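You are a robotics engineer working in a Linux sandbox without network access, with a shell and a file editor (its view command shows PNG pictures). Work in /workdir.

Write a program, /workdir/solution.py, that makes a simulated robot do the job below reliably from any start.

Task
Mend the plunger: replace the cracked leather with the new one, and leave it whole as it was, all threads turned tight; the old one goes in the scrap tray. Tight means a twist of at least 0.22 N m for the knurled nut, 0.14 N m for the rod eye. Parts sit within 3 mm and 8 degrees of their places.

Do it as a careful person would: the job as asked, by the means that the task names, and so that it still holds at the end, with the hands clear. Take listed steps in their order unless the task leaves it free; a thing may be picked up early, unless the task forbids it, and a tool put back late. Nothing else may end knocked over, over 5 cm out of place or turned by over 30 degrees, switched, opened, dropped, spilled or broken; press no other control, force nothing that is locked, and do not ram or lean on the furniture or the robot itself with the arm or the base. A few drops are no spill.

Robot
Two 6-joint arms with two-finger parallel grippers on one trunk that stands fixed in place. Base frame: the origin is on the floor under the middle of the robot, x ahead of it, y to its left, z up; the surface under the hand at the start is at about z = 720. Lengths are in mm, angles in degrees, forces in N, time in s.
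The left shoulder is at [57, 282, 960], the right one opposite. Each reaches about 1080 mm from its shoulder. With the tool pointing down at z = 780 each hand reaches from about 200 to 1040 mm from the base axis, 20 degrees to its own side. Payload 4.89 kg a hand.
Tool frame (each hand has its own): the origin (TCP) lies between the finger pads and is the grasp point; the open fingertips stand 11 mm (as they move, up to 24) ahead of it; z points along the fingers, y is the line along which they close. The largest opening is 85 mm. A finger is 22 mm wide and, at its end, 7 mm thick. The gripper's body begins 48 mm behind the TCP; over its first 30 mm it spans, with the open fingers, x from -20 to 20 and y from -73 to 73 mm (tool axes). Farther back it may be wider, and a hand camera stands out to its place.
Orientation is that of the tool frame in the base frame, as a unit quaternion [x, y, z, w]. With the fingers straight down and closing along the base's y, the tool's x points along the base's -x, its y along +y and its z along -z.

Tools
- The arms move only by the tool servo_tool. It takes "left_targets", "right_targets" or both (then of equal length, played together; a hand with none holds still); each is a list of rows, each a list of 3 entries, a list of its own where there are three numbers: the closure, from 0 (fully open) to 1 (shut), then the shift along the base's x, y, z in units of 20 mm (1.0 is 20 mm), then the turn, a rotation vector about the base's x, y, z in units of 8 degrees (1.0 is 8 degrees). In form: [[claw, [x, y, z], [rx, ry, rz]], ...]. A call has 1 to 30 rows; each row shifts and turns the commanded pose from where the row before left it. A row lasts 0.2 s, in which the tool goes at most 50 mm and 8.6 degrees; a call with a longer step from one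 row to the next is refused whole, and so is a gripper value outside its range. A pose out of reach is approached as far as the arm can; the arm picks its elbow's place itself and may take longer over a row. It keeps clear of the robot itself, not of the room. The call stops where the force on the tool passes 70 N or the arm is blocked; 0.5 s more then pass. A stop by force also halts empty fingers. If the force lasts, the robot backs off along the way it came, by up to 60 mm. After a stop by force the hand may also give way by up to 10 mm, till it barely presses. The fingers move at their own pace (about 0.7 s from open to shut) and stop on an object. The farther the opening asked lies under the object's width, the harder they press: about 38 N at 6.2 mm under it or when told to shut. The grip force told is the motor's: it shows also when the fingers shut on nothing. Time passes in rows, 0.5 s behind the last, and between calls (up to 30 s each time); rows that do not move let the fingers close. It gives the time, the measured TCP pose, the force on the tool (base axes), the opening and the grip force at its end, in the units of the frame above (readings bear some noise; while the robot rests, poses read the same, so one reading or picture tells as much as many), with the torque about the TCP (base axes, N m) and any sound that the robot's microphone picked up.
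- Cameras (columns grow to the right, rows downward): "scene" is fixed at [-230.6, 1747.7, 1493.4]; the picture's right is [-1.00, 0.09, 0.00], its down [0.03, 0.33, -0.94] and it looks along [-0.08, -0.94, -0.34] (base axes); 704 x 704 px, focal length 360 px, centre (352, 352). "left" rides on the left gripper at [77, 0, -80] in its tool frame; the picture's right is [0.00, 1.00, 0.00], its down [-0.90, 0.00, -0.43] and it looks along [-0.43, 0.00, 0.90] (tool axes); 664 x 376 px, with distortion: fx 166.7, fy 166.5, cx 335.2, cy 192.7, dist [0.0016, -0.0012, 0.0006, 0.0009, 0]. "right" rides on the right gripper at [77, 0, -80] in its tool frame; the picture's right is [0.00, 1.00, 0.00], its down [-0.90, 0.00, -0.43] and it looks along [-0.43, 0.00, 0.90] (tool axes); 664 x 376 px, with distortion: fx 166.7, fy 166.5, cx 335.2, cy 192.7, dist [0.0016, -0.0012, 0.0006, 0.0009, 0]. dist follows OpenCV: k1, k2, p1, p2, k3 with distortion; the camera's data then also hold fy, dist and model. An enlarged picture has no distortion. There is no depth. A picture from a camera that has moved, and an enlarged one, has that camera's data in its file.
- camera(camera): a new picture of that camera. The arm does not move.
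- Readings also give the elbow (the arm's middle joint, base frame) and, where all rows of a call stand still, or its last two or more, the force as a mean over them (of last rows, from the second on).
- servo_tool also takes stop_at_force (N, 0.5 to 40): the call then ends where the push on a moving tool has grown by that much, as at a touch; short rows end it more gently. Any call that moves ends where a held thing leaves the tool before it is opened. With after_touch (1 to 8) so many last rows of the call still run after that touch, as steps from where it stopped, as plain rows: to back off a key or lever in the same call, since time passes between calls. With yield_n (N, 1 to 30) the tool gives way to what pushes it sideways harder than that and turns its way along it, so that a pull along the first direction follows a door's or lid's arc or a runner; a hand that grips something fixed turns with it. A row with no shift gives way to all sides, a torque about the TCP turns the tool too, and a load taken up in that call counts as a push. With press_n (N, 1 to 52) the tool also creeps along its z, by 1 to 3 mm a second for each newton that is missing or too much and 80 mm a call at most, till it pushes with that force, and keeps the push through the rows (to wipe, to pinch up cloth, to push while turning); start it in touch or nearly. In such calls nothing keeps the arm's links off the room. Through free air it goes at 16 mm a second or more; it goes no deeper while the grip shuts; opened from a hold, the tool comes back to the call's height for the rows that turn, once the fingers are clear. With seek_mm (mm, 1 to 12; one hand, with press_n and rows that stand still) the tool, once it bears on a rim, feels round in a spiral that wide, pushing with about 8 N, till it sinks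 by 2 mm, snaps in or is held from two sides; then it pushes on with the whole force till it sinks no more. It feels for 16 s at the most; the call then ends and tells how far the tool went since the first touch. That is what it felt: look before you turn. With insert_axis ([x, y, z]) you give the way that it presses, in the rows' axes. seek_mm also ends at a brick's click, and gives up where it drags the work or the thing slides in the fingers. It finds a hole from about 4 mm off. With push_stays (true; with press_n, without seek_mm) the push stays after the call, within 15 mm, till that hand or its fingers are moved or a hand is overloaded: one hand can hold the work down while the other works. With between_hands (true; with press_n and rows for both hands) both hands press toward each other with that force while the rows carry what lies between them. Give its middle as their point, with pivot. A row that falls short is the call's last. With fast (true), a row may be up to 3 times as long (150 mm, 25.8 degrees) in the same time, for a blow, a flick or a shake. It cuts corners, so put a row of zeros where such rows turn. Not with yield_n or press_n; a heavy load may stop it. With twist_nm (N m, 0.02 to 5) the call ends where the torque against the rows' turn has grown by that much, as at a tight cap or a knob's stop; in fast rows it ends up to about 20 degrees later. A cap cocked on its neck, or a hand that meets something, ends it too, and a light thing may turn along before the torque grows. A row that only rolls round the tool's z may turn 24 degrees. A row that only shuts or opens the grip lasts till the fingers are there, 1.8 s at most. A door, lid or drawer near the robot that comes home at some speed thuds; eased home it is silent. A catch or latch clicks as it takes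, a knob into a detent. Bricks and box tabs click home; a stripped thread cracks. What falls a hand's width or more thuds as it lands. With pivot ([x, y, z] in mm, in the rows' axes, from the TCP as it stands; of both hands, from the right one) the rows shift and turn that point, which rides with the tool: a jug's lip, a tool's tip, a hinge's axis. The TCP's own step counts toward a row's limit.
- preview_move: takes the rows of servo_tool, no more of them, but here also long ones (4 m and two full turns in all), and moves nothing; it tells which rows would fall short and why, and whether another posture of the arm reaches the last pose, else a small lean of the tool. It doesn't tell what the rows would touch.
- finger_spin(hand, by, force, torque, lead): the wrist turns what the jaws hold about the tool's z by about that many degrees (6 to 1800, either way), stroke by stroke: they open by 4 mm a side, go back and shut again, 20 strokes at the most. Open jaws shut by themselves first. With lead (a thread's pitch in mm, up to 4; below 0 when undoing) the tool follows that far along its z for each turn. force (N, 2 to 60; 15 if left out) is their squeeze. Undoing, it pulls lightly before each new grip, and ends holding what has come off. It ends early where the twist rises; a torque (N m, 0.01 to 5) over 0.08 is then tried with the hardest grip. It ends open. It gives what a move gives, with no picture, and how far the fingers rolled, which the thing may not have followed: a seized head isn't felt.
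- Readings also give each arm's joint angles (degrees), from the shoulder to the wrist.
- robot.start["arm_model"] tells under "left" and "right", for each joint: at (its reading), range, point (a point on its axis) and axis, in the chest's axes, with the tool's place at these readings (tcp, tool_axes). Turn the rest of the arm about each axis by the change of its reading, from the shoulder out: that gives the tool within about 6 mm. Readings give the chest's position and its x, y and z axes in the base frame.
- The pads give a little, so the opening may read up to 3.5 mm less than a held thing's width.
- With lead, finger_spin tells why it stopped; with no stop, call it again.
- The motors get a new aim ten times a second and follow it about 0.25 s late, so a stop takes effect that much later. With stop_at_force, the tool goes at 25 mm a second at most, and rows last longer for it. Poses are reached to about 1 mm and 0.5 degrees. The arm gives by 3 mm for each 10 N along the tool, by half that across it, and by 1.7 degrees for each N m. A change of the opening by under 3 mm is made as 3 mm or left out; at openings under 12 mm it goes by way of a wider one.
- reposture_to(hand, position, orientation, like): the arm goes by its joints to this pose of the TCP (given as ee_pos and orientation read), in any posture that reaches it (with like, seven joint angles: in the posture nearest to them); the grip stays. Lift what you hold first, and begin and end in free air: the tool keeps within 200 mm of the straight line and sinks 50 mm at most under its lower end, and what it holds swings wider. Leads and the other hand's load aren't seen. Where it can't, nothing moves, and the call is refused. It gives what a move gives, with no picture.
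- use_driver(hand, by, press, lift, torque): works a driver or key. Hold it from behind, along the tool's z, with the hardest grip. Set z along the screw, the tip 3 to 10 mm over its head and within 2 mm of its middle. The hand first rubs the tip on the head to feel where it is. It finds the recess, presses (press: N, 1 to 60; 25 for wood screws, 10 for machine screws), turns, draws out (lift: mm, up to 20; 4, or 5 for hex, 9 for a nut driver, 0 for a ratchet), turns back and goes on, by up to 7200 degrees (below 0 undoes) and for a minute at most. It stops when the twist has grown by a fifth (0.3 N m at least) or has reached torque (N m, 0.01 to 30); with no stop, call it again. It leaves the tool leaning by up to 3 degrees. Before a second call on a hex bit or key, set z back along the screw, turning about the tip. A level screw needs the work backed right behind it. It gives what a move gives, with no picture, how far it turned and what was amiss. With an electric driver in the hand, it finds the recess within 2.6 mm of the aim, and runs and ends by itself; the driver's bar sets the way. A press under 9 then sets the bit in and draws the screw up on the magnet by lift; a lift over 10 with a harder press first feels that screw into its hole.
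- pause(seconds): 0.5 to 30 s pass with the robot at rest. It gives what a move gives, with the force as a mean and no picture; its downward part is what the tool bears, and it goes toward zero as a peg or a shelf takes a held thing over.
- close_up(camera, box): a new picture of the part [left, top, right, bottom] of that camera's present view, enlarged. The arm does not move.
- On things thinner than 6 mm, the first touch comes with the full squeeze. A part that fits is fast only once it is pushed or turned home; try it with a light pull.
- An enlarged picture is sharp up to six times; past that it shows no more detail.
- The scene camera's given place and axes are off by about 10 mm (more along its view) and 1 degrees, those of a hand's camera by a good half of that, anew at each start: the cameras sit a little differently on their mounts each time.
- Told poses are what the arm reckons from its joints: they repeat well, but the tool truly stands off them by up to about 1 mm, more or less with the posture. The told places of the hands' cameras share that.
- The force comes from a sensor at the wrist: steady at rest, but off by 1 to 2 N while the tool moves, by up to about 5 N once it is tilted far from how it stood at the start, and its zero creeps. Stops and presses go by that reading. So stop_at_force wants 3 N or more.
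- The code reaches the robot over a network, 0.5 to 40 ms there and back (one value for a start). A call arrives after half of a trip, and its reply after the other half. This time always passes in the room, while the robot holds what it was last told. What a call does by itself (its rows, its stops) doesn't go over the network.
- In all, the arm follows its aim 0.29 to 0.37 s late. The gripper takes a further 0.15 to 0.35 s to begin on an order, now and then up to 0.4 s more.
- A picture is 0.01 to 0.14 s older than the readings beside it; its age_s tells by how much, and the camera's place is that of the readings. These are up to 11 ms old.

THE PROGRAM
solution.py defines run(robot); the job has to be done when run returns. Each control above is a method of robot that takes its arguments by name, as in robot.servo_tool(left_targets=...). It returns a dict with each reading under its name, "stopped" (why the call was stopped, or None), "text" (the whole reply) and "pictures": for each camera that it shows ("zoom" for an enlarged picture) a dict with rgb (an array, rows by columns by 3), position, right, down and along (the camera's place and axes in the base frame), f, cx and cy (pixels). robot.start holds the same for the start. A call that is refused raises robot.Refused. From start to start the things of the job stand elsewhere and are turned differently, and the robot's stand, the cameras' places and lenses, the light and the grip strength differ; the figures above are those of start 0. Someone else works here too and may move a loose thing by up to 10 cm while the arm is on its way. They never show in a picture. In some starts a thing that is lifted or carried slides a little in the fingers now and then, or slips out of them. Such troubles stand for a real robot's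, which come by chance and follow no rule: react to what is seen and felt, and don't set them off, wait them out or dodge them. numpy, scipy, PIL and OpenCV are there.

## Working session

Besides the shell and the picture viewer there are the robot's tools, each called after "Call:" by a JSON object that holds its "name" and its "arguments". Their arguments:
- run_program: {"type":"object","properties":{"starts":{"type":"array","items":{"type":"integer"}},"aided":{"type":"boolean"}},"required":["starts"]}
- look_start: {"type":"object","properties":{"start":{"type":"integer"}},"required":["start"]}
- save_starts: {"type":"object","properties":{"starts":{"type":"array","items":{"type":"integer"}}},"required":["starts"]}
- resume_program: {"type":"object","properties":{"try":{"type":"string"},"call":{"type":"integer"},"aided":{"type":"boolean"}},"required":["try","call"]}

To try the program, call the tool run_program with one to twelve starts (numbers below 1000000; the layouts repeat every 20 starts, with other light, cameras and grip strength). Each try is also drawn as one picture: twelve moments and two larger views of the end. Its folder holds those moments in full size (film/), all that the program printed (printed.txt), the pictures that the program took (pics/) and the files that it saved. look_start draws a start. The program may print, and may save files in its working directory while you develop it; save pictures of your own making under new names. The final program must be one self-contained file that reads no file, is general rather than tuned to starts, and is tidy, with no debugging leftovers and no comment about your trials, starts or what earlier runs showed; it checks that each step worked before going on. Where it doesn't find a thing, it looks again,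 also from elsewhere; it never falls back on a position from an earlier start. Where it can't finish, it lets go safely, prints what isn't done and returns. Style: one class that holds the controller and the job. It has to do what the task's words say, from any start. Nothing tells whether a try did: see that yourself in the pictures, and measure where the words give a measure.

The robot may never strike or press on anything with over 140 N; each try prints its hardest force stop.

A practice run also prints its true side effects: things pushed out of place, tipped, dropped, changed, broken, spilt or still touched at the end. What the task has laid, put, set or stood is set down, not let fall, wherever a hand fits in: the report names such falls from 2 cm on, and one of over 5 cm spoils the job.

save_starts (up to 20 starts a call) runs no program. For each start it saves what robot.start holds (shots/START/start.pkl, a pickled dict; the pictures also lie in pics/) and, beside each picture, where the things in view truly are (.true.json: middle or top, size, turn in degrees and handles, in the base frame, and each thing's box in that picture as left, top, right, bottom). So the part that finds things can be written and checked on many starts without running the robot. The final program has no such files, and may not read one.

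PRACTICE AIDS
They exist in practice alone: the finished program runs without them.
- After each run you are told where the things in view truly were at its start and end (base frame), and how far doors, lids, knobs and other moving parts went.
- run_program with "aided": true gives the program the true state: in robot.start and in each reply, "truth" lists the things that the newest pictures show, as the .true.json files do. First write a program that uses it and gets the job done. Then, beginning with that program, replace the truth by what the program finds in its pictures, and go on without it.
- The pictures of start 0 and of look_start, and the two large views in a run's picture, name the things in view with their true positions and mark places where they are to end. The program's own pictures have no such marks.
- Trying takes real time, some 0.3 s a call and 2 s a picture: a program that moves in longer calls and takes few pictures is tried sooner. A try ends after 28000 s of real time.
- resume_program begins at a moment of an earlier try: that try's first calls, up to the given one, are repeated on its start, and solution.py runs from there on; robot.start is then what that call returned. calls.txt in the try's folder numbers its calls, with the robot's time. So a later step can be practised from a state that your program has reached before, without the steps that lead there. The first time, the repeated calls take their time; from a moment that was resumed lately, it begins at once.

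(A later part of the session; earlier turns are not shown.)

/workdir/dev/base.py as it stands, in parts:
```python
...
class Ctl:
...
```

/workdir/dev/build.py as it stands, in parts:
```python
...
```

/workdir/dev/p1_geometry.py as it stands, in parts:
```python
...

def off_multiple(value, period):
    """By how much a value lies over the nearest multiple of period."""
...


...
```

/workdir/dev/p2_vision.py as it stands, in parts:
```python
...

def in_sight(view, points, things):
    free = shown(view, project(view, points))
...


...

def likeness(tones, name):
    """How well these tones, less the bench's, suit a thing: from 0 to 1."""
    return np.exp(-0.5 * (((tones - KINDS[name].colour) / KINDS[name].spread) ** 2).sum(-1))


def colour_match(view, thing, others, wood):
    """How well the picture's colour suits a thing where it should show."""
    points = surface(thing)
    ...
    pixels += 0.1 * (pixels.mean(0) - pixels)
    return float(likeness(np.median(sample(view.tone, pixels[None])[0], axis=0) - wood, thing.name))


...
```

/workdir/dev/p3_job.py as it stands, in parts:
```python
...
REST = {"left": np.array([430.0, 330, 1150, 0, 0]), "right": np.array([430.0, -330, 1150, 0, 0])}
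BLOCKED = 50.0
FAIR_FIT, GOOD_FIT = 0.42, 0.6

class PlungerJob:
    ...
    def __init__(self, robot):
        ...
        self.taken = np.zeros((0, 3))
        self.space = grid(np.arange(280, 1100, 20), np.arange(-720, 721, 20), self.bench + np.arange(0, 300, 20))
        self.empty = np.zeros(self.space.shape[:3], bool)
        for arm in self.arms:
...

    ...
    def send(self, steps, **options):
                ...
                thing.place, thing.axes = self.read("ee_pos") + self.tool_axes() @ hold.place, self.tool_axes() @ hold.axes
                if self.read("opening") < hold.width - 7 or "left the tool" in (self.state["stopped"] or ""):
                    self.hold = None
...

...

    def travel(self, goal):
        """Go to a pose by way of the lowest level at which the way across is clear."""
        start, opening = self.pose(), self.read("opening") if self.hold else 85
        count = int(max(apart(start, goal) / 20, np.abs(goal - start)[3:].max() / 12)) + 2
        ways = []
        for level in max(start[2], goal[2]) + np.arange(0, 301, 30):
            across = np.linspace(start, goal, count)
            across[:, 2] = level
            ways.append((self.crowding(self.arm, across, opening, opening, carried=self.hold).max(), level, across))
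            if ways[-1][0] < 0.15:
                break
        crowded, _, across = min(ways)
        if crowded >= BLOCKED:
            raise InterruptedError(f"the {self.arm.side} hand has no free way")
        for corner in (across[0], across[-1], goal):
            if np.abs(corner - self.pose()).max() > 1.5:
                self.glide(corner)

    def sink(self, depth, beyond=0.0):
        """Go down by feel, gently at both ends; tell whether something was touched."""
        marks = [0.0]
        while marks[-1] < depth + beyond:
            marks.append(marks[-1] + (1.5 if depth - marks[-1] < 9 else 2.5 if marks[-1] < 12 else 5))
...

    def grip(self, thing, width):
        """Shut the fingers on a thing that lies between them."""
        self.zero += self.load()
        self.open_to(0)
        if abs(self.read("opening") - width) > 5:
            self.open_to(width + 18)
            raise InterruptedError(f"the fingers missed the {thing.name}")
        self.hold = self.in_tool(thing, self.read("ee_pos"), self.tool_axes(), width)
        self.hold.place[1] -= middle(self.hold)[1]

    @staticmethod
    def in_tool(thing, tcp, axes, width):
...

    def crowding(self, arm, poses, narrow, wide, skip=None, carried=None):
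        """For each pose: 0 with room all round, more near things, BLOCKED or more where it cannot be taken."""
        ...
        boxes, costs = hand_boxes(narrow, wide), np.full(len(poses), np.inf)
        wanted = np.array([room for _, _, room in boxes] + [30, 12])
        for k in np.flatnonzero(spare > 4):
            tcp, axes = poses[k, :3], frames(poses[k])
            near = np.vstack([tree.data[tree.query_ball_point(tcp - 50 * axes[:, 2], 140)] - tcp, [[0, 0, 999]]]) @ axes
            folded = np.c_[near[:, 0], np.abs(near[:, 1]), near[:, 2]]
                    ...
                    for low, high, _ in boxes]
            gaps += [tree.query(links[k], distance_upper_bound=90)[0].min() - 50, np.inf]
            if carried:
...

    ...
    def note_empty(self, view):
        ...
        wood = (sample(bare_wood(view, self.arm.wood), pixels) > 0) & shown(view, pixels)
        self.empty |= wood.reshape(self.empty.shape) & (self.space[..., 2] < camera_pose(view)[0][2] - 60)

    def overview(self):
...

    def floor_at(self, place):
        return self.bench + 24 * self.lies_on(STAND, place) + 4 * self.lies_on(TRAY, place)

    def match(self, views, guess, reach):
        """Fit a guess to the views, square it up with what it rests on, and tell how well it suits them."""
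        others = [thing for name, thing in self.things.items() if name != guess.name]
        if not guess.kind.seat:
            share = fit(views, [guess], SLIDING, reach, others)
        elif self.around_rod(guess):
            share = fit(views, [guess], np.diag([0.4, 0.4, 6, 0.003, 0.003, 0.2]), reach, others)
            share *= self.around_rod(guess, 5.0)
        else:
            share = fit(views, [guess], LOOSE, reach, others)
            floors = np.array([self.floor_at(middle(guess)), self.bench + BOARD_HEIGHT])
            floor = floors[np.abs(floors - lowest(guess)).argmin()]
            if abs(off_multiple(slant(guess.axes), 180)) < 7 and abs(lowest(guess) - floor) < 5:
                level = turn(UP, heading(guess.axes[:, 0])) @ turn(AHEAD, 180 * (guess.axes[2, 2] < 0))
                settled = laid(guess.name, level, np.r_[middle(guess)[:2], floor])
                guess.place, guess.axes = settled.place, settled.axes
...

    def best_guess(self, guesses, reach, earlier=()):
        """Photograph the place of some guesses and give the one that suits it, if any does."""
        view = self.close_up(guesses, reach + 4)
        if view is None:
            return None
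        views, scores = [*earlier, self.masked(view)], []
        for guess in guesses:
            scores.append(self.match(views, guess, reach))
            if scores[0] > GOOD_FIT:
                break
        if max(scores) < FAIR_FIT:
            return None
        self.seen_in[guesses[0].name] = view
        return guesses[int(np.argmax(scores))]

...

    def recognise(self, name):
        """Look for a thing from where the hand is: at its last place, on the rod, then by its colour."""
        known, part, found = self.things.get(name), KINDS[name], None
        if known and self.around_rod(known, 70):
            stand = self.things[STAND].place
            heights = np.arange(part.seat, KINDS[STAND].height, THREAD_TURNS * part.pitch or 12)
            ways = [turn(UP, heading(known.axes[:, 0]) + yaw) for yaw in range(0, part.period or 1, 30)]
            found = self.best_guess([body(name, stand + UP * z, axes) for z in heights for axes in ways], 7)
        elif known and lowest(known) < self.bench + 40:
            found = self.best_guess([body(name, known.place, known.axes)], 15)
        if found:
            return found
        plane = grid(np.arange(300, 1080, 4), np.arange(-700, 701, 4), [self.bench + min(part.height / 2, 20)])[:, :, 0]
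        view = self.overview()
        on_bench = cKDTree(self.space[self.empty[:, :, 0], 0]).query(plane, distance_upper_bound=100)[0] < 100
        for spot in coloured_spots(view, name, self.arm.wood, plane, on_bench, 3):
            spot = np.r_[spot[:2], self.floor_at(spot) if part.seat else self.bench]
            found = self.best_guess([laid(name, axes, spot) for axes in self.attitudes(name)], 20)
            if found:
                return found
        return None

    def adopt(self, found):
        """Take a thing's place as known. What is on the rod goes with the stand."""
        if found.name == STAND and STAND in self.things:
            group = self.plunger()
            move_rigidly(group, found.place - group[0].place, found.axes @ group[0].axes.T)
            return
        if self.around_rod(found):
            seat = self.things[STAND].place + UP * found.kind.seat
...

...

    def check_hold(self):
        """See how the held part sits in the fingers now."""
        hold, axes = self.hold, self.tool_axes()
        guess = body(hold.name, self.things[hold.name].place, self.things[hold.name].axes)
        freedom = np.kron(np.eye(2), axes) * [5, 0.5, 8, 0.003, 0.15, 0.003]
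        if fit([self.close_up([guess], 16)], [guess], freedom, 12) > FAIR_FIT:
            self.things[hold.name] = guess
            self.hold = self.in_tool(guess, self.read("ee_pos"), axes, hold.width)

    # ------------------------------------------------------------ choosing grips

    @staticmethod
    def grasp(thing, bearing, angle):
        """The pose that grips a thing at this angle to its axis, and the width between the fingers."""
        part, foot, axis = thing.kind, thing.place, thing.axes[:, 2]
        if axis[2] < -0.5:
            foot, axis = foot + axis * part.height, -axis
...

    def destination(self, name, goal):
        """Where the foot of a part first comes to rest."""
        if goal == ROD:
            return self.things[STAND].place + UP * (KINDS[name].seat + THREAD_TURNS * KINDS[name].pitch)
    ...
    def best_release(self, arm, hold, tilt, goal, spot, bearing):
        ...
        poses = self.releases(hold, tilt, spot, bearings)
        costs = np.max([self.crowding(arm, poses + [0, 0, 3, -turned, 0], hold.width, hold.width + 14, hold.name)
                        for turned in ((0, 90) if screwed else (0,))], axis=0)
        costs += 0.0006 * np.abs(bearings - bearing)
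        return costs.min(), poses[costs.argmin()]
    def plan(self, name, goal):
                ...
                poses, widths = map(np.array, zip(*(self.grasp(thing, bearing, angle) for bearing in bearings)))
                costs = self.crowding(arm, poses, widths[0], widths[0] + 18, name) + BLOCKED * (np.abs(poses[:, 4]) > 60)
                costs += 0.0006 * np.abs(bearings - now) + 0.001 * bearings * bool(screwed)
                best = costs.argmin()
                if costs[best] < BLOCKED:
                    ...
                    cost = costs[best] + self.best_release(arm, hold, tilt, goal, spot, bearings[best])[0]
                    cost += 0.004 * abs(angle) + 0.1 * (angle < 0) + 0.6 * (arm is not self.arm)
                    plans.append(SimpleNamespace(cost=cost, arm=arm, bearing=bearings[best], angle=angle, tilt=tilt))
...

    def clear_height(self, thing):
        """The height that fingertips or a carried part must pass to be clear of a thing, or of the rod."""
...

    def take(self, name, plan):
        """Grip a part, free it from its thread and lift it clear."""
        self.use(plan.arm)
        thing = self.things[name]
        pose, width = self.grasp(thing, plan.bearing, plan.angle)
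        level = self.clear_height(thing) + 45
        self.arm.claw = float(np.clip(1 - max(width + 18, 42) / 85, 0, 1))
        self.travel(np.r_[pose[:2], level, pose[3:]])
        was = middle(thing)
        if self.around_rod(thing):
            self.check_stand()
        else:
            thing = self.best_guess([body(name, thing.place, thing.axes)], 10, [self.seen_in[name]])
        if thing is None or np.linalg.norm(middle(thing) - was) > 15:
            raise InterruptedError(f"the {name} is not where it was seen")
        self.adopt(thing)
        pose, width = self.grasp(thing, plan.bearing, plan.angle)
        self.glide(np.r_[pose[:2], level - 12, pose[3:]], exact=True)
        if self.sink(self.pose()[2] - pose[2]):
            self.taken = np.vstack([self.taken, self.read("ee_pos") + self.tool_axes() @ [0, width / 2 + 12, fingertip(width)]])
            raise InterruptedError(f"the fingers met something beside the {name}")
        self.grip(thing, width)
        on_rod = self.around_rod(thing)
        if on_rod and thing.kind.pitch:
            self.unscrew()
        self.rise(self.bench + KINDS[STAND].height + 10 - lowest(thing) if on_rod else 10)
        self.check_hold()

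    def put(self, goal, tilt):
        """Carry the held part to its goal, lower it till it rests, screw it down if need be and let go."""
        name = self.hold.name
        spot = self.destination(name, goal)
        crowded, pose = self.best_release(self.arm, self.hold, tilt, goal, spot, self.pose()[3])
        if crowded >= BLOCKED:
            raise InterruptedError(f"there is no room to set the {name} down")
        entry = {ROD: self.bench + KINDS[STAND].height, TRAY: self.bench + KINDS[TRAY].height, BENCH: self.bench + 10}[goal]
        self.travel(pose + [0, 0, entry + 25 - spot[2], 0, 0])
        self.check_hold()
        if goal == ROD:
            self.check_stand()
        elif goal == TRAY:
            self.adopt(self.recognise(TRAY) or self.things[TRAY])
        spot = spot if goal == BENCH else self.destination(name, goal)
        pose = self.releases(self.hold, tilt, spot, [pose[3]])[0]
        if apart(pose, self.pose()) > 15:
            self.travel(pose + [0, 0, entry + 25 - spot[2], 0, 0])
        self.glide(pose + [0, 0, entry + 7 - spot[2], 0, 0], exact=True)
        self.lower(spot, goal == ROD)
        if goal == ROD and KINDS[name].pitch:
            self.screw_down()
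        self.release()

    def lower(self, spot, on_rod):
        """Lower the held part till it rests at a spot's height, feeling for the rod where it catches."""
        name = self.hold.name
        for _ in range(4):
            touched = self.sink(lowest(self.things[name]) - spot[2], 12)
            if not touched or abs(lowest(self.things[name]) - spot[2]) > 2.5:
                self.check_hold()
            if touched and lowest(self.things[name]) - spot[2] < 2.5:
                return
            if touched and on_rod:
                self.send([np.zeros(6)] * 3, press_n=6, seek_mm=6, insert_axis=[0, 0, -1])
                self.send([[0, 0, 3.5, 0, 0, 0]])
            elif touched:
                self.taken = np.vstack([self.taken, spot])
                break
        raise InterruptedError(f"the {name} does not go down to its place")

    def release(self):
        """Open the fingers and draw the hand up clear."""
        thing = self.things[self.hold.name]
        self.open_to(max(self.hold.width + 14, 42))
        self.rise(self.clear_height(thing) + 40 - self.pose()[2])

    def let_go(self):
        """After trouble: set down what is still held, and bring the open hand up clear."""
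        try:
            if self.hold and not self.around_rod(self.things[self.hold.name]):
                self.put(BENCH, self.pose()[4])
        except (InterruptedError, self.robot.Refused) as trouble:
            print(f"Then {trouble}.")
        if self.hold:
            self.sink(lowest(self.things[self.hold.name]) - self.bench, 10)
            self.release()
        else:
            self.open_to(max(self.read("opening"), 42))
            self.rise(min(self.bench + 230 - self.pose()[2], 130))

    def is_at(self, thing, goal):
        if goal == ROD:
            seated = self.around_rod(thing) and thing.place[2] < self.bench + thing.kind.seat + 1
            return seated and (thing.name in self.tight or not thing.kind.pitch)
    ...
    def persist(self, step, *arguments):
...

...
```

```bash
cd /workdir && python3 - <<'EOF'
s=open('dev/p3_job.py').read()
def rep(a,b):
    global s
    assert s.count(a)==1,(s.count(a),a); s=s.replace(a,b)
def fn(name,new):
    """replace a whole method"""
    global s
    i=s.index('    def %s('%name); j=min(k for k in (s.find('\n    def ',i+5),s.find('\n    @static',i+5),s.find('\n    # -----',i+5),s.find('\n\ndef run',i+5)) if k>0)
    s=s[:i]+new.strip('\n')+'\n'+s[j:]
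rep('FAIR_FIT, GOOD_FIT = 0.42, 0.6','FAIR_FIT, GOOD_FIT = 0.45, 0.62\nEMPTY_GRIP = 7.5')
rep('if self.read("opening") < hold.width - 7 or','if self.read("opening") < hold.width - EMPTY_GRIP or')
fn('travel','''
    def travel(self, goal):
        """Go to a pose straight, or by way of the lowest level at which the way is clear."""
        start, ways = self.pose(), []
        narrow, wide = sorted([self.read("opening"), self.hold.width if self.hold else 85 * (1 - self.arm.claw)])
        for level in min(start[2], goal[2]) + np.arange(0, 391, 30):
            corners = np.array([start, start, goal, goal])
            corners[1:3, 2] = np.maximum(corners[1:3, 2], level)
            legs = zip(corners, corners[1:])
            path = np.vstack([np.linspace(p, q, int(np.abs(q - p).max() / 12) + 1) for p, q in legs])
            costs = self.crowding(self.arm, path, narrow, wide, carried=self.hold, margin=2)
            away = np.minimum(np.abs(path - start).max(1), np.abs(path - goal).max(1))
            ways.append((np.max(costs[away > 20], initial=0), level, corners))
            if ways[-1][0] < 0.2:
                break
        crowded, _, corners = min(ways, key=lambda way: way[0] + 0.002 * way[1])
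        if crowded >= BLOCKED:
            raise InterruptedError(f"the {self.arm.side} hand has no free way")
        for corner in corners[1:]:
            if np.abs(corner - self.pose()).max() > 2:
                self.glide(corner)
''')
fn('sink','''
    def sink(self, depth, beyond=0.0, tight_at=np.inf):
        """Go down by feel, slowly at the end and where it is tight; tell whether something was touched."""
        marks, end = [0.0], max(depth, 0) + beyond
        while marks[-1] < end:
            marks.append(marks[-1] + (1.5 if depth - marks[-1] < 9 else 2 if abs(tight_at - marks[-1]) < 9 else 5))
        steps = np.diff(np.minimum(marks, end))
        return self.send([[0, 0, -step, 0, 0, 0] for step in steps], stop_at_force=3.5)
''')
fn('grip','''
    def grip(self, thing, width):
        """Shut the fingers on a thing that lies between them; on a leather less hard, as it squashes."""
        self.zero += self.load()
        self.open_to(width - 9 if thing.name in (OLD, NEW) else 0)
        if not -EMPTY_GRIP < self.read("opening") - width < 5:
            self.open_to(width + 18)
            raise InterruptedError(f"the fingers missed the {thing.name}")
        self.hold = self.in_tool(thing, self.read("ee_pos"), self.tool_axes(), width)
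        self.hold.place[1] -= middle(self.hold)[1]
''')
rep('def crowding(self, arm, poses, narrow, wide, skip=None, carried=None):','def crowding(self, arm, poses, narrow, wide, skip=None, carried=None, margin=1):')
rep('wanted = np.array([room for _, _, room in boxes] + [30, 12])','wanted = margin * np.array([room for _, _, room in boxes] + [25, 12])')
rep('tcp - 50 * axes[:, 2], 140)]','tcp - 50 * axes[:, 2], 150)]')
rep('distance_upper_bound=90)','distance_upper_bound=100)')
rep('''        self.empty |= wood.reshape(self.empty.shape) & (self.space[..., 2] < camera_pose(view)[0][2] - 60)
''','''        self.empty |= wood.reshape(self.empty.shape) & seen_from_above(view, self.space)
''')
fn('floor_at','''
    def resting(self, name, spot, ways):
        """A thing at a spot in each of these attitudes, on whatever may be under it there."""
        floors = [self.bench]
        if KINDS[name].seat:
            floors = [self.bench + 24 * self.lies_on(STAND, spot) + 4 * self.lies_on(TRAY, spot)]
        if name == NEW or self.board is not None and apart(spot, self.board) < 70:
            floors.append(self.bench + BOARD_HEIGHT)
        return [laid(name, axes, np.r_[spot[:2], floor]) for floor in floors for axes in ways]
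''')
fn('match','''
    def match(self, views, guess, reach):
        """Fit a guess to the views and tell how well it suits them."""
        others = [thing for name, thing in self.things.items() if name != guess.name]
        if self.around_rod(guess):
            share = fit(views, [guess], ON_ROD, reach, others) * self.around_rod(guess, 5.0)
        else:
            share = fit(views, [guess], SLIDING, reach, others)
            if guess.kind.seat and 0.25 < share < GOOD_FIT:
                leaning = body(guess.name, guess.place, guess.axes)
                better = fit(views, [leaning], LOOSE, 4, others) - 0.15
                if better > share and lowest(leaning) > self.bench - 4:
                    guess.place, guess.axes, share = leaning.place, leaning.axes, better
        return share * (colour_match(views[-1], guess, others, self.arm.wood) > 0.02)
''')
fn('best_guess','''
    def best_guess(self, guesses, reach, earlier=()):
        """Photograph the place of some guesses and give the one that suits it, if any does."""
        view = self.close_up(guesses, reach + 4)
        if view is None:
            return None
        views = [*earlier, self.masked(view)]
        scores = [self.match(views, guess, reach) - 0.06 * (slant(guess.axes) > 12) for guess in guesses]
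        if max(scores) < FAIR_FIT:
            return None
        self.seen_in[guesses[0].name] = view
        return guesses[int(np.argmax(scores))]
''')
fn('recognise','''
    def recognise(self, name):
        """Look for a thing from where the hand is: at its last place or on the rod, then by its colour."""
        known, part, found = self.things.get(name), KINDS[name], None
        if known and self.around_rod(known, 70):
            self.check_stand()
            heights = np.arange(part.seat, KINDS[STAND].height, THREAD_TURNS * part.pitch or 12)
            ways = [turn(UP, heading(known.axes[:, 0]) + yaw) for yaw in range(0, part.period or 1, 30)]
            stand = self.things[STAND].place
            found = self.best_guess([body(name, stand + UP * z, axes) for z in heights for axes in ways], 7)
        elif known and lowest(known) < self.bench + 40:
            found = self.best_guess(self.resting(name, middle(known), [squared(known.axes)]), 15)
        if found:
            return found
        view = self.overview()
        plane = grid(*SPACE_RANGES[:2], [self.bench + min(part.height / 2, 20)])[:, :, 0]
        bench = cv2.morphologyEx(np.uint8(self.empty[:, :, 0]), cv2.MORPH_CLOSE, np.ones((9, 9)))
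        allowed = np.kron(bench, np.ones((5, 5))) * seen_from_above(view, plane)
        for spot in coloured_spots(view, name, self.arm.wood, plane, allowed, 3):
            found = self.best_guess(self.resting(name, spot, self.attitudes(name)), 20)
            if found:
                return found
        return None
''')
rep('''        self.space = grid(np.arange(280, 1100, 20), np.arange(-720, 721, 20), self.bench + np.arange(0, 300, 20))
''','''        self.space = grid(*(steps[2::5] for steps in SPACE_RANGES))
''')
rep('BLOCKED = 50.0','SPACE_RANGES = np.arange(272, 1092, 4), np.arange(-728, 732, 4), BENCH_HEIGHT + np.arange(-8, 292, 4)\nBLOCKED = 50.0')
rep('''            group = self.plunger()
            move_rigidly(group, found.place - group[0].place, found.axes @ group[0].axes.T)
            return
''','''            group = self.plunger()
            return move_rigidly(group, found.place - group[0].place, found.axes @ group[0].axes.T)
''')
fn('check_hold','''
    def check_hold(self):
        """See whether the held part has slid in the fingers. The dark eye does not show well enough for that."""
        thing, axes, width = self.things[self.hold.name], self.tool_axes(), self.hold.width
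        if thing.name == EYE:
            return
        squash = axes @ np.diag([1, self.read("opening") / width, 1]) @ axes.T
        guess = body(thing.name, thing.place, squash @ thing.axes)
        freedom = np.kron(np.eye(2), axes) * [5, 0.5, 8, 0.003, 0.15, 0.003]
        share = fit([self.close_up([guess], 16)], [guess], freedom, 12)
        guess.axes = Rotation.from_matrix(np.linalg.solve(squash, guess.axes)).as_matrix()
        slid = np.linalg.norm(surface(guess) - surface(thing), axis=1).max()
        if share > GOOD_FIT and slid > 4:
            thing.place, thing.axes = guess.place, guess.axes
            self.hold = self.in_tool(thing, self.read("ee_pos"), axes, width)
''')
rep('''    def destination(self, name, goal):
        """Where the foot of a part first comes to rest."""
''','''    def descent(self, arm, poses, top, width, name):
        """The worst crowding for a hand that comes down from a height to each of these poses."""
        above = np.c_[poses[:, :2], np.broadcast_to(top, len(poses)), poses[:, 3:]]
        return self.crowding(arm, np.vstack([poses, above]), width, width + 18, name).reshape(2, -1).max(0)

    def clear_height(self, place):
        """The height that fingertips or a carried part must keep at a place to be clear of all parts."""
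        near_rod = apart(place, self.things[STAND].place) < 50
        return self.bench + (KINDS[STAND].height + 10 if near_rod else KINDS[EYE].height)

    def destination(self, name, goal):
        """Where the foot of a part first comes to rest."""
''')
rep('''        costs = np.max([self.crowding(arm, poses + [0, 0, 3, -turned, 0], hold.width, hold.width + 14, hold.name)
                        for turned in ((0, 90) if screwed else (0,))], axis=0)
''','''        top = poses[:, 2] + self.clear_height(spot) + 15 - spot[2]
        costs = np.max([self.descent(arm, poses + [0, 0, 3, -turned, 0], top, hold.width, hold.name)
                        for turned in ((0, 90) if screwed else (0,))], axis=0)
''')
rep('''                costs = self.crowding(arm, poses, widths[0], widths[0] + 18, name) + BLOCKED * (np.abs(poses[:, 4]) > 60)
                costs += 0.0006 * np.abs(bearings - now) + 0.001 * bearings * bool(screwed)
''','''                costs = self.descent(arm, poses, self.hover_height(thing) + 20, widths[0], name)
                costs += BLOCKED * (np.abs(poses[:, 4]) > 60)
                costs += 0.0006 * np.abs(bearings - now) + 0.001 * bearings * bool(screwed)
''')
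rep("cost += 0.004 * abs(angle) + 0.1 * (angle < 0) + 0.6","cost += 0.004 * abs(angle) + 0.6")
i=s.index('    def clear_height(self, thing):'); j=s.index('    def take(')
s=s[:i]+'''    def hover_height(self, thing):
        """The height of the TCP from which the hand comes down on a thing."""
        return max(surface(thing)[:, 2].max(), self.clear_height(thing.place) - 10) + 45

'''+s[j:]
fn('take','''
    def take(self, name, plan):
        """Grip a part, free it from its thread and lift it clear."""
        self.use(plan.arm)
        thing = self.things[name]
        pose, width = self.grasp(thing, plan.bearing, plan.angle)
        level = self.hover_height(thing)
        self.arm.claw = float(np.clip(1 - max(width + 18, 42) / 85, 0, 1))
        self.travel(np.r_[pose[:2], level, pose[3:]])
        was = middle(thing)
        if self.around_rod(thing):
            self.check_stand()
        else:
            thing = self.best_guess(self.resting(name, was, [thing.axes]), 10, [self.seen_in[name]])
        if thing is None or apart(middle(thing), was) > 15:
            raise InterruptedError(f"the {name} is not where it was seen")
        self.adopt(thing)
        pose, width = self.grasp(thing, plan.bearing, plan.angle)
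        self.glide(np.r_[pose[:2], level - 8, pose[3:]], exact=True)
        if self.sink(self.pose()[2] - pose[2]):
            raise InterruptedError(f"the fingers met something beside the {name}")
        self.grip(thing, width)
        if self.around_rod(thing) and thing.kind.pitch:
            self.unscrew()
        self.lift()
        self.check_hold()

    def lift(self):
        """Raise the held part off the rod, or off what it rests on."""
        thing = self.things[self.hold.name]
        self.rise(self.clear_height(thing.place) - lowest(thing) if self.around_rod(thing) else 12)
''')
fn('put','''
    def put(self, goal, tilt):
        """Carry the held part to its goal, lower it till it rests, screw it down if need be and let go."""
        name = self.hold.name
        spot = self.destination(name, goal)
        crowded, pose = self.best_release(self.arm, self.hold, tilt, goal, spot, self.pose()[3])
        if crowded >= BLOCKED:
            raise InterruptedError(f"there is no room to set the {name} down")
        above = np.array([0, 0, self.clear_height(spot) + 15 - spot[2], 0, 0])
        self.travel(pose + above)
        self.check_hold()
        if goal == ROD:
            self.check_stand()
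        elif goal == TRAY:
            self.check_tray()
        spot = spot if goal == BENCH else self.destination(name, goal)
        pose = self.releases(self.hold, tilt, spot, [pose[3]])[0]
        if apart(pose, self.pose()) > 15:
            self.travel(pose + above)
        self.glide(pose + above - [0, 0, 4, 0, 0], exact=True)
        self.lower(spot, goal == ROD)
        if goal == ROD and KINDS[name].pitch:
            self.screw_down()
        self.release()
''')
fn('lower','''
    def lower(self, spot, on_rod):
        """Lower the held part till it rests at a spot's height, feeling for the rod where it catches."""
        thing = self.things[self.hold.name]
        tip = self.bench + KINDS[STAND].height - 3 if on_rod else np.inf
        for _ in range(4):
            if not self.sink(lowest(thing) - spot[2], 12, tight_at=lowest(thing) - tip):
                continue
            if lowest(thing) > spot[2] + 6:
                self.check_hold()
            if lowest(thing) < spot[2] + 6:
                return
            if not on_rod:
                self.taken = np.vstack([self.taken, spot])
                break
            self.send([np.zeros(6)] * 3, press_n=6, seek_mm=6, insert_axis=[0, 0, -1])
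            self.send([[0, 0, 3.5, 0, 0, 0]])
        raise InterruptedError(f"the {thing.name} does not go down to its place")
''')
rep('self.rise(self.clear_height(thing) + 40 - self.pose()[2])','self.rise(self.hover_height(thing) - self.pose()[2])')
fn('let_go','''
    def let_go(self):
        """After trouble: set down what is still held, and bring the open hand up clear."""
        if not self.hold:
            self.open_to(max(self.read("opening"), 42))
            return self.rise(self.clear_height(self.pose()) + 45 - self.pose()[2])
        thing = self.things[self.hold.name]
        if thing.kind.pitch and self.around_rod(thing) and not self.comes_free():
            return self.release()
        try:
            self.lift()
            self.put(BENCH, self.pose()[4])
        finally:
            if self.hold:
                self.sink(lowest(thing) - self.bench, 10)
                self.release()
''')
rep('''                except InterruptedError as trouble:
                    print(f"Then {trouble}.")
        raise''','''                except (InterruptedError, self.robot.Refused) as trouble:
                    print(f"Then {trouble}.")
        raise''')
rep('''    def check_hold(self):''','''    def check_tray(self):
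        """See where the tray is now."""
        found = self.recognise(TRAY)
        if not found:
            raise InterruptedError("the tray is not where it was seen")
        self.adopt(found)

    def check_hold(self):''')
open('dev/p3_job.py','w').write(s)

s=open('dev/p2_vision.py').read()
rep('''LOOSE =''','''ON_ROD = np.diag([0.4, 0.4, 6, 0.003, 0.003, 0.2])
LOOSE =''')
rep('''def in_sight(''','''def seen_from_above(view, points):
    eye = camera_pose(view)[0]
    return eye[2] - points[..., 2] > 0.6 * apart(points, eye) + 40


def in_sight(''')
rep('''def likeness(tones, name):
    """How well these tones, less the bench's, suit a thing: from 0 to 1."""
    return np.exp(-0.5 * (((tones - KINDS[name].colour) / KINDS[name].spread) ** 2).sum(-1))
''','''def likeness(tones, name):
    """How well these tones, less the bench's, suit a thing: from 0 to 1."""
    return np.exp(-0.5 * (((tones - KINDS[name].colour) / KINDS[name].spread) ** 2).sum(-1))
''')
rep('''    """How well the picture's colour suits a thing where it should show."""''','''    """How well the picture's colour suits a thing where it should show, be it in shade or glare."""''')
rep('''    return float(likeness(np.median(sample(view.tone, pixels[None])[0], axis=0) - wood, thing.name))
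''','''    tone = np.median(sample(view.tone, pixels[None])[0], axis=0) - wood
    tone[0] = (tone[0] + thing.kind.colour[0]) / 2
    return float(likeness(tone, thing.name))
''')
open('dev/p2_vision.py','w').write(s)
s=open('dev/p1_geometry.py').read()
rep('''def off_multiple(''','''def squared(axes):
    """These axes stood straight up, or on their head, if they nearly are."""
    if abs(off_multiple(slant(axes), 180)) > 12:
        return axes
    return turn(UP, heading(axes[:, 0])) @ turn(AHEAD, 180 * (axes[2, 2] < 0))


def off_multiple(''')
open('dev/p1_geometry.py','w').write(s)
EOF
python3 dev/build.py; (V=1 timeout 500 python3 dev/mock.py 1 3 4 8 > /tmp/a.txt 2>&1 &); V=1 timeout 500 python3 dev/mock.py 2 5 14 > /tmp/b.txt 2>&1; sleep 45; cat /tmp/a.txt /tmp/b.txt | sed 's/np.float64//g;s/np.int64//g' | cut -c1-150 | grep -v 'valve\|nut\|eye' | uniq -c
```

```text
1261 lines
      1   270 plan follower ring bench ('right', (0.71), -45, -48, (-48))
      1   298 plan cracked leather scrap tray ('right', (0.33), 0, -35, (-35))
      1   331 plan new leather rod ('right', (0.39), 0, -35, (-35))
      1   358 plan follower ring rod ('right', (0.27), 0, -35, (-35))
      1 The plunger is mended, and the old leather lies in the scrap tray.
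      1 START 1 ok t 652 calls 322 pics 98 ring -2 real 58
      1 Trying again: the right hand has no free way.
      1   277 plan follower ring bench ('right', (0.72), -15, -35, (-35))
      1   305 plan cracked leather scrap tray ('right', (0.31), 0, -35, (-35))
      1   336 plan new leather rod ('right', (0.44), 90, -35, (-35))
      1   367 plan follower ring bench None
      1 START 3 FAILED t 370 calls 171 pics 71 ring 90 real 44
      1   269 plan follower ring bench ('right', (0.71), -45, -48, (-48))
      1   297 plan cracked leather scrap tray ('left', (0.89), 0, -35, (-35))
      1   348 plan new leather rod ('left', (0.39), 0, -35, (-35))
      1   375 plan follower ring rod ('left', (0.26), 0, -35, (-35))
      1 The plunger is mended, and the old leather lies in the scrap tray.
      1 START 4 ok t 673 calls 331 pics 106 ring -2 real 59
      1   273 plan follower ring bench ('right', (0.71), -45, -48, (-48))
      1   301 plan cracked leather scrap tray ('right', (0.3), 0, -35, (-35))
      1   334 plan new leather rod ('right', (0.4), 0, -35, (-35))
      1   361 plan follower ring rod ('right', (0.27), 0, 35, (35))
      1 The plunger is mended, and the old leather lies in the scrap tray.
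      1 START 2 ok t 658 calls 324 pics 106 ring -2 real 68
      1   269 plan follower ring bench ('right', (0.71), -45, -48, (-48))
      1   297 plan cracked leather scrap tray ('right', (0.31), 0, -35, (-35))
      1   330 plan new leather rod ('right', (0.39), 0, -35, (-35))
      1   357 plan follower ring rod ('right', (0.27), 0, -35, (-35))
      1 The plunger is mended, and the old leather lies in the scrap tray.
      1 START 5 ok t 651 calls 322 pics 98 ring -2 real 60
      1   270 plan follower ring bench ('right', (0.72), -15, -35, (-35))
      1   297 plan cracked leather scrap tray ('right', (0.31), 0, -35, (-35))
      1   328 plan new leather rod ('right', (0.42), 90, -35, (-35))
      1   358 plan follower ring bench None
      1 START 14 FAILED t 361 calls 168 pics 66 ring 90 real 39
```

```bash
cd /workdir && ls dev runs && wc -l dev/*.py && cat dev/p1_geometry.py
```

```text
dev:
base.py
brief.py
build.py
core.py
dbg1.py
exp1.py
hooks.py
mech.py
mock.py
mont.py
p1_geometry.py
p2_vision.py
p3_job.py
shapes.py
t1.py
t2.py
t3.py
t4.py
t5.py
t6.py
t7.py
t8.py
util.py
vis.py

runs:
002_start0
003_start0
004_start0
005_start0
006_start0
007_start1
008_start10
008_start14
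008_start18
008_start2
008_start3
008_start7
009_start0
009_start1
009_start2
009_start4
011_start0
011_start18
011_start3
011_start7
012_start0
012_start7
    81 dev/base.py
    10 dev/brief.py
     8 dev/build.py
  1261 dev/core.py
    19 dev/dbg1.py
    15 dev/exp1.py
    75 dev/hooks.py
    91 dev/mech.py
   195 dev/mock.py
    17 dev/mont.py
   274 dev/p1_geometry.py
   211 dev/p2_vision.py
   776 dev/p3_job.py
    10 dev/shapes.py
    11 dev/t1.py
     9 dev/t2.py
    23 dev/t3.py
    31 dev/t4.py
    25 dev/t5.py
    13 dev/t6.py
    29 dev/t7.py
    11 dev/t8.py
    18 dev/util.py
   228 dev/vis.py
  3441 total
"""Mend the pump plunger: take it apart, change its leather and screw it together again.

Things are found by their colour and placed by fitting their outlines to enlarged pictures.
A hand's pose is [x, y, z, bearing, tilt]: the fingers always close along a level line, and a
tilt above zero puts the camera on top. Lengths are in mm, angles in degrees.
A step that goes wrong raises InterruptedError and is begun again with a fresh look;
RuntimeError ends the job.
"""
from types import SimpleNamespace

import cv2
import numpy as np
from scipy.spatial import cKDTree
from scipy.spatial.transform import Rotation

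AHEAD, LEFT, UP = np.eye(3)


def turn(axis, degrees):
    """Rotation matrix about a unit axis."""
    return Rotation.from_rotvec(np.multiply(axis, degrees), degrees=True).as_matrix()


def unit(v):
    return v / (np.linalg.norm(v, axis=-1, keepdims=True) + 1e-9)


def apart(a, b):
    """Distance as seen from above."""
    return np.linalg.norm(a[..., :2] - b[..., :2], axis=-1)


def heading(v):
    return np.degrees(np.arctan2(v[1], v[0]))


def slant(axes):
    """How far the z of these axes leans from the vertical."""
    return np.degrees(np.arccos(np.clip(axes[2, 2], -1, 1)))


def squared(axes):
    """These axes stood straight up, or on their head, if they nearly are."""
    if abs(off_multiple(slant(axes), 180)) > 12:
        return axes
    return turn(UP, heading(axes[:, 0])) @ turn(AHEAD, 180 * (axes[2, 2] < 0))


def off_multiple(value, period):
    """By how much a value lies over the nearest multiple of period."""
    return (value + period / 2) % period - period / 2


def grid(*ranges):
    return np.stack(np.meshgrid(*ranges, indexing="ij"), -1).astype(float)


# ---------------------------------------------------------------- shapes

def lathe(outline, axes=np.eye(3), origin=(0, 0, 0)):
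    """A turned piece, from its outline of (radius, height), listed anticlockwise from the foot."""
    outline = np.array(outline, float)
    low = outline[:, 1].min() - 1
    cells = np.round((outline - [0, low]) * 4).astype(np.int32)
    section = cv2.fillPoly(np.zeros(cells.max(0)[::-1] + 5, np.uint8), [cells], 1)
    section = cv2.erode(section, np.ones((3, 3), np.uint8)) > 0

    def ring(r, z, density):
        a = np.linspace(0, 2 * np.pi, int(density * (10 + r)), endpoint=False) + z
        return np.c_[r * np.cos(a), r * np.sin(a), np.full_like(a, z)]

    rims = np.vstack([ring(r, z, 1.6) for r, z in outline if r > 1])
    skin = np.vstack([ring(*point, 1.0) for p, q in zip(outline, outline[1:])
                      for point in np.linspace(p, q, int(np.linalg.norm(q - p) / 4) + 1, endpoint=False)])
    flanks = np.array([[*point, (q[0] - p[0]) / (q[1] - p[1])]
                       for p, q in zip(outline, outline[1:]) if q[1] - p[1] > 3
                       for point in np.linspace(p, q, int((q[1] - p[1]) / 2) + 2)[1:-1]])

    def edges(eye):
        eye = (eye - origin) @ axes
        r, z, slope = flanks.T
        reach = (r + slope * (eye[2] - z)) / max(np.hypot(*eye[:2]), 1e-6)
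        r, z, slope, reach = (np.tile(v[np.abs(reach) < 1], 2) for v in (r, z, slope, reach))
        a = np.arctan2(eye[1], eye[0]) + np.arccos(reach) * np.repeat([1, -1], len(r) // 2)
        sides = np.c_[r * np.cos(a), r * np.sin(a), z]
        along = np.c_[slope * np.cos(a), slope * np.sin(a), np.ones_like(a)]
        return np.vstack([rims, sides]) @ axes.T + origin, unit(np.vstack([np.cross(UP, rims), along])) @ axes.T

    def contains(p):
        p = (p - origin) @ axes
        column = np.minimum(np.hypot(p[..., 0], p[..., 1]) * 4 + 0.5, section.shape[1] - 1)
        row = np.clip((p[..., 2] - low) * 4 + 0.5, 0, section.shape[0] - 1)
        return section[row.astype(int), column.astype(int)]

    return SimpleNamespace(edges=edges, contains=contains, skin=skin @ axes.T + origin)


def tube(outer, inner, low, high, **frame):
    """A ring with bevelled outer edges."""
    return lathe([(inner, low), (outer - 1, low), (outer, low + 1),
                  (outer, high - 1), (outer - 1, high), (inner, high)], **frame)


def block(length, width, outline):
    """An oblong piece on z = 0, from its outline of (inset, height), listed from the foot inward."""
    half = np.array([length / 2, width / 2])
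    outline = np.array(outline, float)
    points, tangents = [], []
    for inset, z in outline:
        for k, side in ((0, -1), (0, 1), (1, -1), (1, 1)):
            run = np.arange(10 - half[k], half[k] - 9, 4.0)
            line = np.full((len(run), 3), z)
            line[:, k], line[:, 1 - k] = run, side * (half[1 - k] - inset)
            points.append(line)
            tangents.append(np.tile(np.eye(3)[k], (len(run), 1)))
    points, tangents = np.vstack(points), np.vstack(tangents)
    face = grid(*(np.linspace(-h, h, 22) for h in half - outline[-1, 0]), outline[-1:, 1]).reshape(-1, 3)

    def contains(p):
        inset = (half - np.abs(p[..., :2])).min(-1)
        top = np.minimum(*(np.interp(inset + step, *outline.T) for step in (-0.3, 0.3)))
        return (inset > 0.3) & (p[..., 2] < top - 0.3)

    return SimpleNamespace(edges=lambda eye: (points, tangents), contains=contains, skin=np.vstack([points, face]))


def kind(pieces, colour, spread, width, seat=0.0, grip=2.0, period=0, pitch=0.0, twist=0.0, sided=False):
    """What is known of a thing, with its foot at the origin.

    colour, spread: its tone less that of the bench. width: between the fingers.
    seat: its foot's height on the stand. grip: the fingertips' height over its foot.
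    period: the turn after which it looks the same (0 if round). pitch, twist: of its thread.
    sided: whether its top and foot must not be changed over.
    """
    skin = np.vstack([piece.skin for piece in pieces])
    height = skin[:, 2].max()
    return SimpleNamespace(
        pieces=pieces, skin=skin, colour=np.array(colour), spread=np.array(spread), width=width, height=height,
        size=np.linalg.norm(skin - UP * height / 2, axis=1).max(), seat=seat, grip=grip, period=period,
        pitch=pitch, twist=twist, sided=sided)


EYE, WEIGHT, DISC, NUT, FOLLOWER = "rod eye", "valve weight", "valve disc", "knurled nut", "follower ring"
OLD, NEW, STAND, TRAY = "cracked leather", "new leather", "plunger stand", "scrap tray"
CUP = [lathe([(7.5, 0), (26, 0), (28.4, 4), (29, 20), (26, 20), (25, 6), (23.5, 4), (7.5, 4)])]
GREEN = dict(colour=(-0.45, -0.31, -0.24), spread=(0.5, 0.13, 0.15))
KINDS = {
    EYE: kind([tube(13, 5.5, 0, 20), tube(17, 7.5, -6, 6, axes=turn(LEFT, 90), origin=34 * UP)], **GREEN,
              width=12, seat=142, grip=23, period=180, pitch=1.5, twist=0.14, sided=True),
    WEIGHT: kind([tube(16, 6.6, 0, 18)], (-1.8, -0.06, -0.32), (0.45, 0.2, 0.2), width=32, seat=115),
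    DISC: kind([tube(22, 6.6, 0, 12)], (-1.0, 0.58, -0.19), (0.5, 0.22, 0.18), width=44, seat=103),
    NUT: kind([tube(17.5, 7.7, 0, 14)], (-0.75, 0.0, -0.12), (0.55, 0.12, 0.2), width=34, seat=89,
              pitch=2.0, twist=0.22),
    FOLLOWER: kind([tube(23, 7.5, 0, 30)], (-0.45, 0.03, 0.37), (0.55, 0.12, 0.2), width=46, seat=59, grip=17.5),
    OLD: kind(CUP, (-1.5, -0.08, -0.25), (0.55, 0.18, 0.18), width=58, seat=55),
    NEW: kind(CUP, (-0.45, 0.17, 0.23), (0.4, 0.09, 0.14), width=58, seat=55, sided=True),
    STAND: kind([block(110, 130, [(0, 0), (0.01, 21), (3, 24)]), lathe([(0, 24), (17, 24), (15, 46), (0, 46)]),
                 lathe([(0, 49), (21.5, 49), (21.5, 55), (6, 55), (6, 102), (5, 103), (5, 151.5), (2.8, 154), (0, 154)])],
                **GREEN, width=110, period=180),
    TRAY: kind([block(140, 120, [(0, 0), (0.01, 25), (3, 25), (3.01, 4)])], (0.25, -0.22, -0.33), (0.5, 0.12, 0.15),
               width=120, period=180),
}


def body(name, place, axes=np.eye(3)):
    return SimpleNamespace(name=name, kind=KINDS[name], place=np.array(place, float), axes=np.array(axes))


def surface(thing):
    return thing.kind.skin @ thing.axes.T + thing.place


def middle(thing):
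    return thing.place + thing.axes[:, 2] * thing.kind.height / 2


def lowest(thing):
    return surface(thing)[:, 2].min()


def laid(name, axes, spot):
    """A body that rests with its middle over a spot."""
    thing = body(name, spot, axes)
    thing.place += spot - [*middle(thing)[:2], lowest(thing)]
    return thing


def move_rigidly(group, shift, rotation):
    """Shift some bodies as one, and turn them about the foot of the first."""
    pivot = group[0].place
    for thing in group:
        thing.place, thing.axes = pivot + shift + rotation @ (thing.place - pivot), rotation @ thing.axes


# ---------------------------------------------------------------- arms

def frames(poses):
    """The tool's axes at these poses."""
    return Rotation.from_euler("ZY", poses[..., 3:5], degrees=True).as_matrix() * [-1, 1, -1]


def fingertip(opening):
    """How far the fingertips stand ahead of the TCP."""
    return np.sqrt(57 ** 2 - max(opening / 2 - 5, 0) ** 2) - 33


def hand_boxes(narrow, wide):
    """Boxes round one half of a hand that opens from narrow to wide: two corners, and the room wanted."""
    tip = fingertip(narrow)
    return [((-11, narrow / 2, tip - 38), (11, wide / 2 + 8, tip), 7),
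            ((-14, narrow / 2, -48), (14, wide / 2 + 30, tip - 32), 12),
            ((-20, 0, -78), (20, 73, -48), 12),
            ((-40, 0, -150), (40, 42, -78), 18),
            ((40, 0, -115), (95, 25, -70), 18)]


def box_gaps(points, low, high):
    """For each set of points, the least distance to a box; below zero inside it."""
    out = np.maximum(np.float32(low) - points, points - np.float32(high))
    return (np.linalg.norm(np.maximum(out, 0), axis=-1) + np.minimum(out.max(-1), 0)).min(-1)


def box_corners(low, high):
    return grid(*zip(low, high)).reshape(-1, 3)


def make_arm(side, start):
    """An arm's chain of joints in the base frame, and its camera's place on the tool."""
    model, picture = start["arm_model"][side], start["pictures"][side]
    chest, chest_axes = np.array(start["chest position"]), np.array(start["chest axes"])
    used = [k for k, (low, high) in enumerate(model["range"]) if high > low]
    tool = Rotation.from_quat(start[side + "_orientation"]).as_matrix()
    camera = make_view(picture, np.zeros(6))
    return SimpleNamespace(
        side=side, at=np.array(model["at"])[used], range=np.array(model["range"])[used],
        points=np.array(model["point"])[used] @ chest_axes + chest, axes=np.array(model["axis"])[used] @ chest_axes,
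        tcp=np.array(model["tcp"]) @ chest_axes + chest, tool=tool, claw=0.0, mount=camera.mount, rod=None,
        lens=camera.lens, shape=camera.shape, camera_axes=tool.T @ camera.told_axes,
        camera_place=(camera.told_eye - start[side + "_ee_pos"]) @ tool, wood=None)


def bearing_of(arm, joints):
    """The bearing, with its whole turns, that the first and last joint give a hand that points down."""
    return heading(arm.tool[:, 1]) - 90 + (np.array(joints)[[0, -1]] - arm.at[[0, -1]]) @ arm.axes[[0, -1], 2]


def postures(arm, poses):
    """For each pose: degrees left to the nearest joint's end, and points from the elbow to the hand."""
    count, goal_axes = len(poses), frames(poses)
    change = np.zeros((count, 6))
    swing = heading((poses[:, :3] - arm.points[0]).T) - heading(arm.tcp - arm.points[0])
    change[:, 0] = swing * arm.axes[0, 2]
    change[:, 5] = (poses[:, 3] - bearing_of(arm, arm.at) - swing) * arm.axes[5, 2]
    for _ in range(12):
        rotation, shift, axes, points = np.tile(np.eye(3), (count, 1, 1)), np.zeros((count, 3)), [], []
        for k in range(6):
            axes.append(rotation @ arm.axes[k])
            points.append(rotation @ arm.points[k] + shift)
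            joint = turn(axes[k], change[:, k:k + 1])
            rotation, shift = joint @ rotation, np.einsum("nij,nj->ni", joint, shift - points[k]) + points[k]
        tcp, axes, points = rotation @ arm.tcp + shift, np.stack(axes, 1), np.stack(points, 1)
        twist = Rotation.from_matrix(goal_axes @ (rotation @ arm.tool).transpose(0, 2, 1)).as_rotvec()
        miss = np.c_[poses[:, :3] - tcp, 200 * twist]
        slopes = np.concatenate([np.cross(axes, tcp[:, None] - points), 200 * axes], axis=2)
        step = np.linalg.solve(slopes @ slopes.transpose(0, 2, 1) + 30 * np.eye(6), slopes @ miss[..., None])
        change += np.clip(np.degrees(step[..., 0]), -20, 20)
    spare = np.minimum(arm.at + change - arm.range[:, 0], arm.range[:, 1] - arm.at - change)
    spare[:, 2] -= 12
    spare = np.where(np.linalg.norm(miss, axis=1) < 1, spare.min(1), -1)
    wrist = tcp + goal_axes[:, :, 2] * ((arm.points[4] - arm.tcp) @ arm.tool[:, 2])
    chain = [points[:, 2], points[:, 3], points[:, 4], wrist, points[:, 5]]
    links = [np.linspace(p, q, n, axis=1)[:, 1:] for p, q, n in zip(chain, chain[1:], (9, 4, 3, 3))]
    return spare, np.concatenate(links, axis=1)
```

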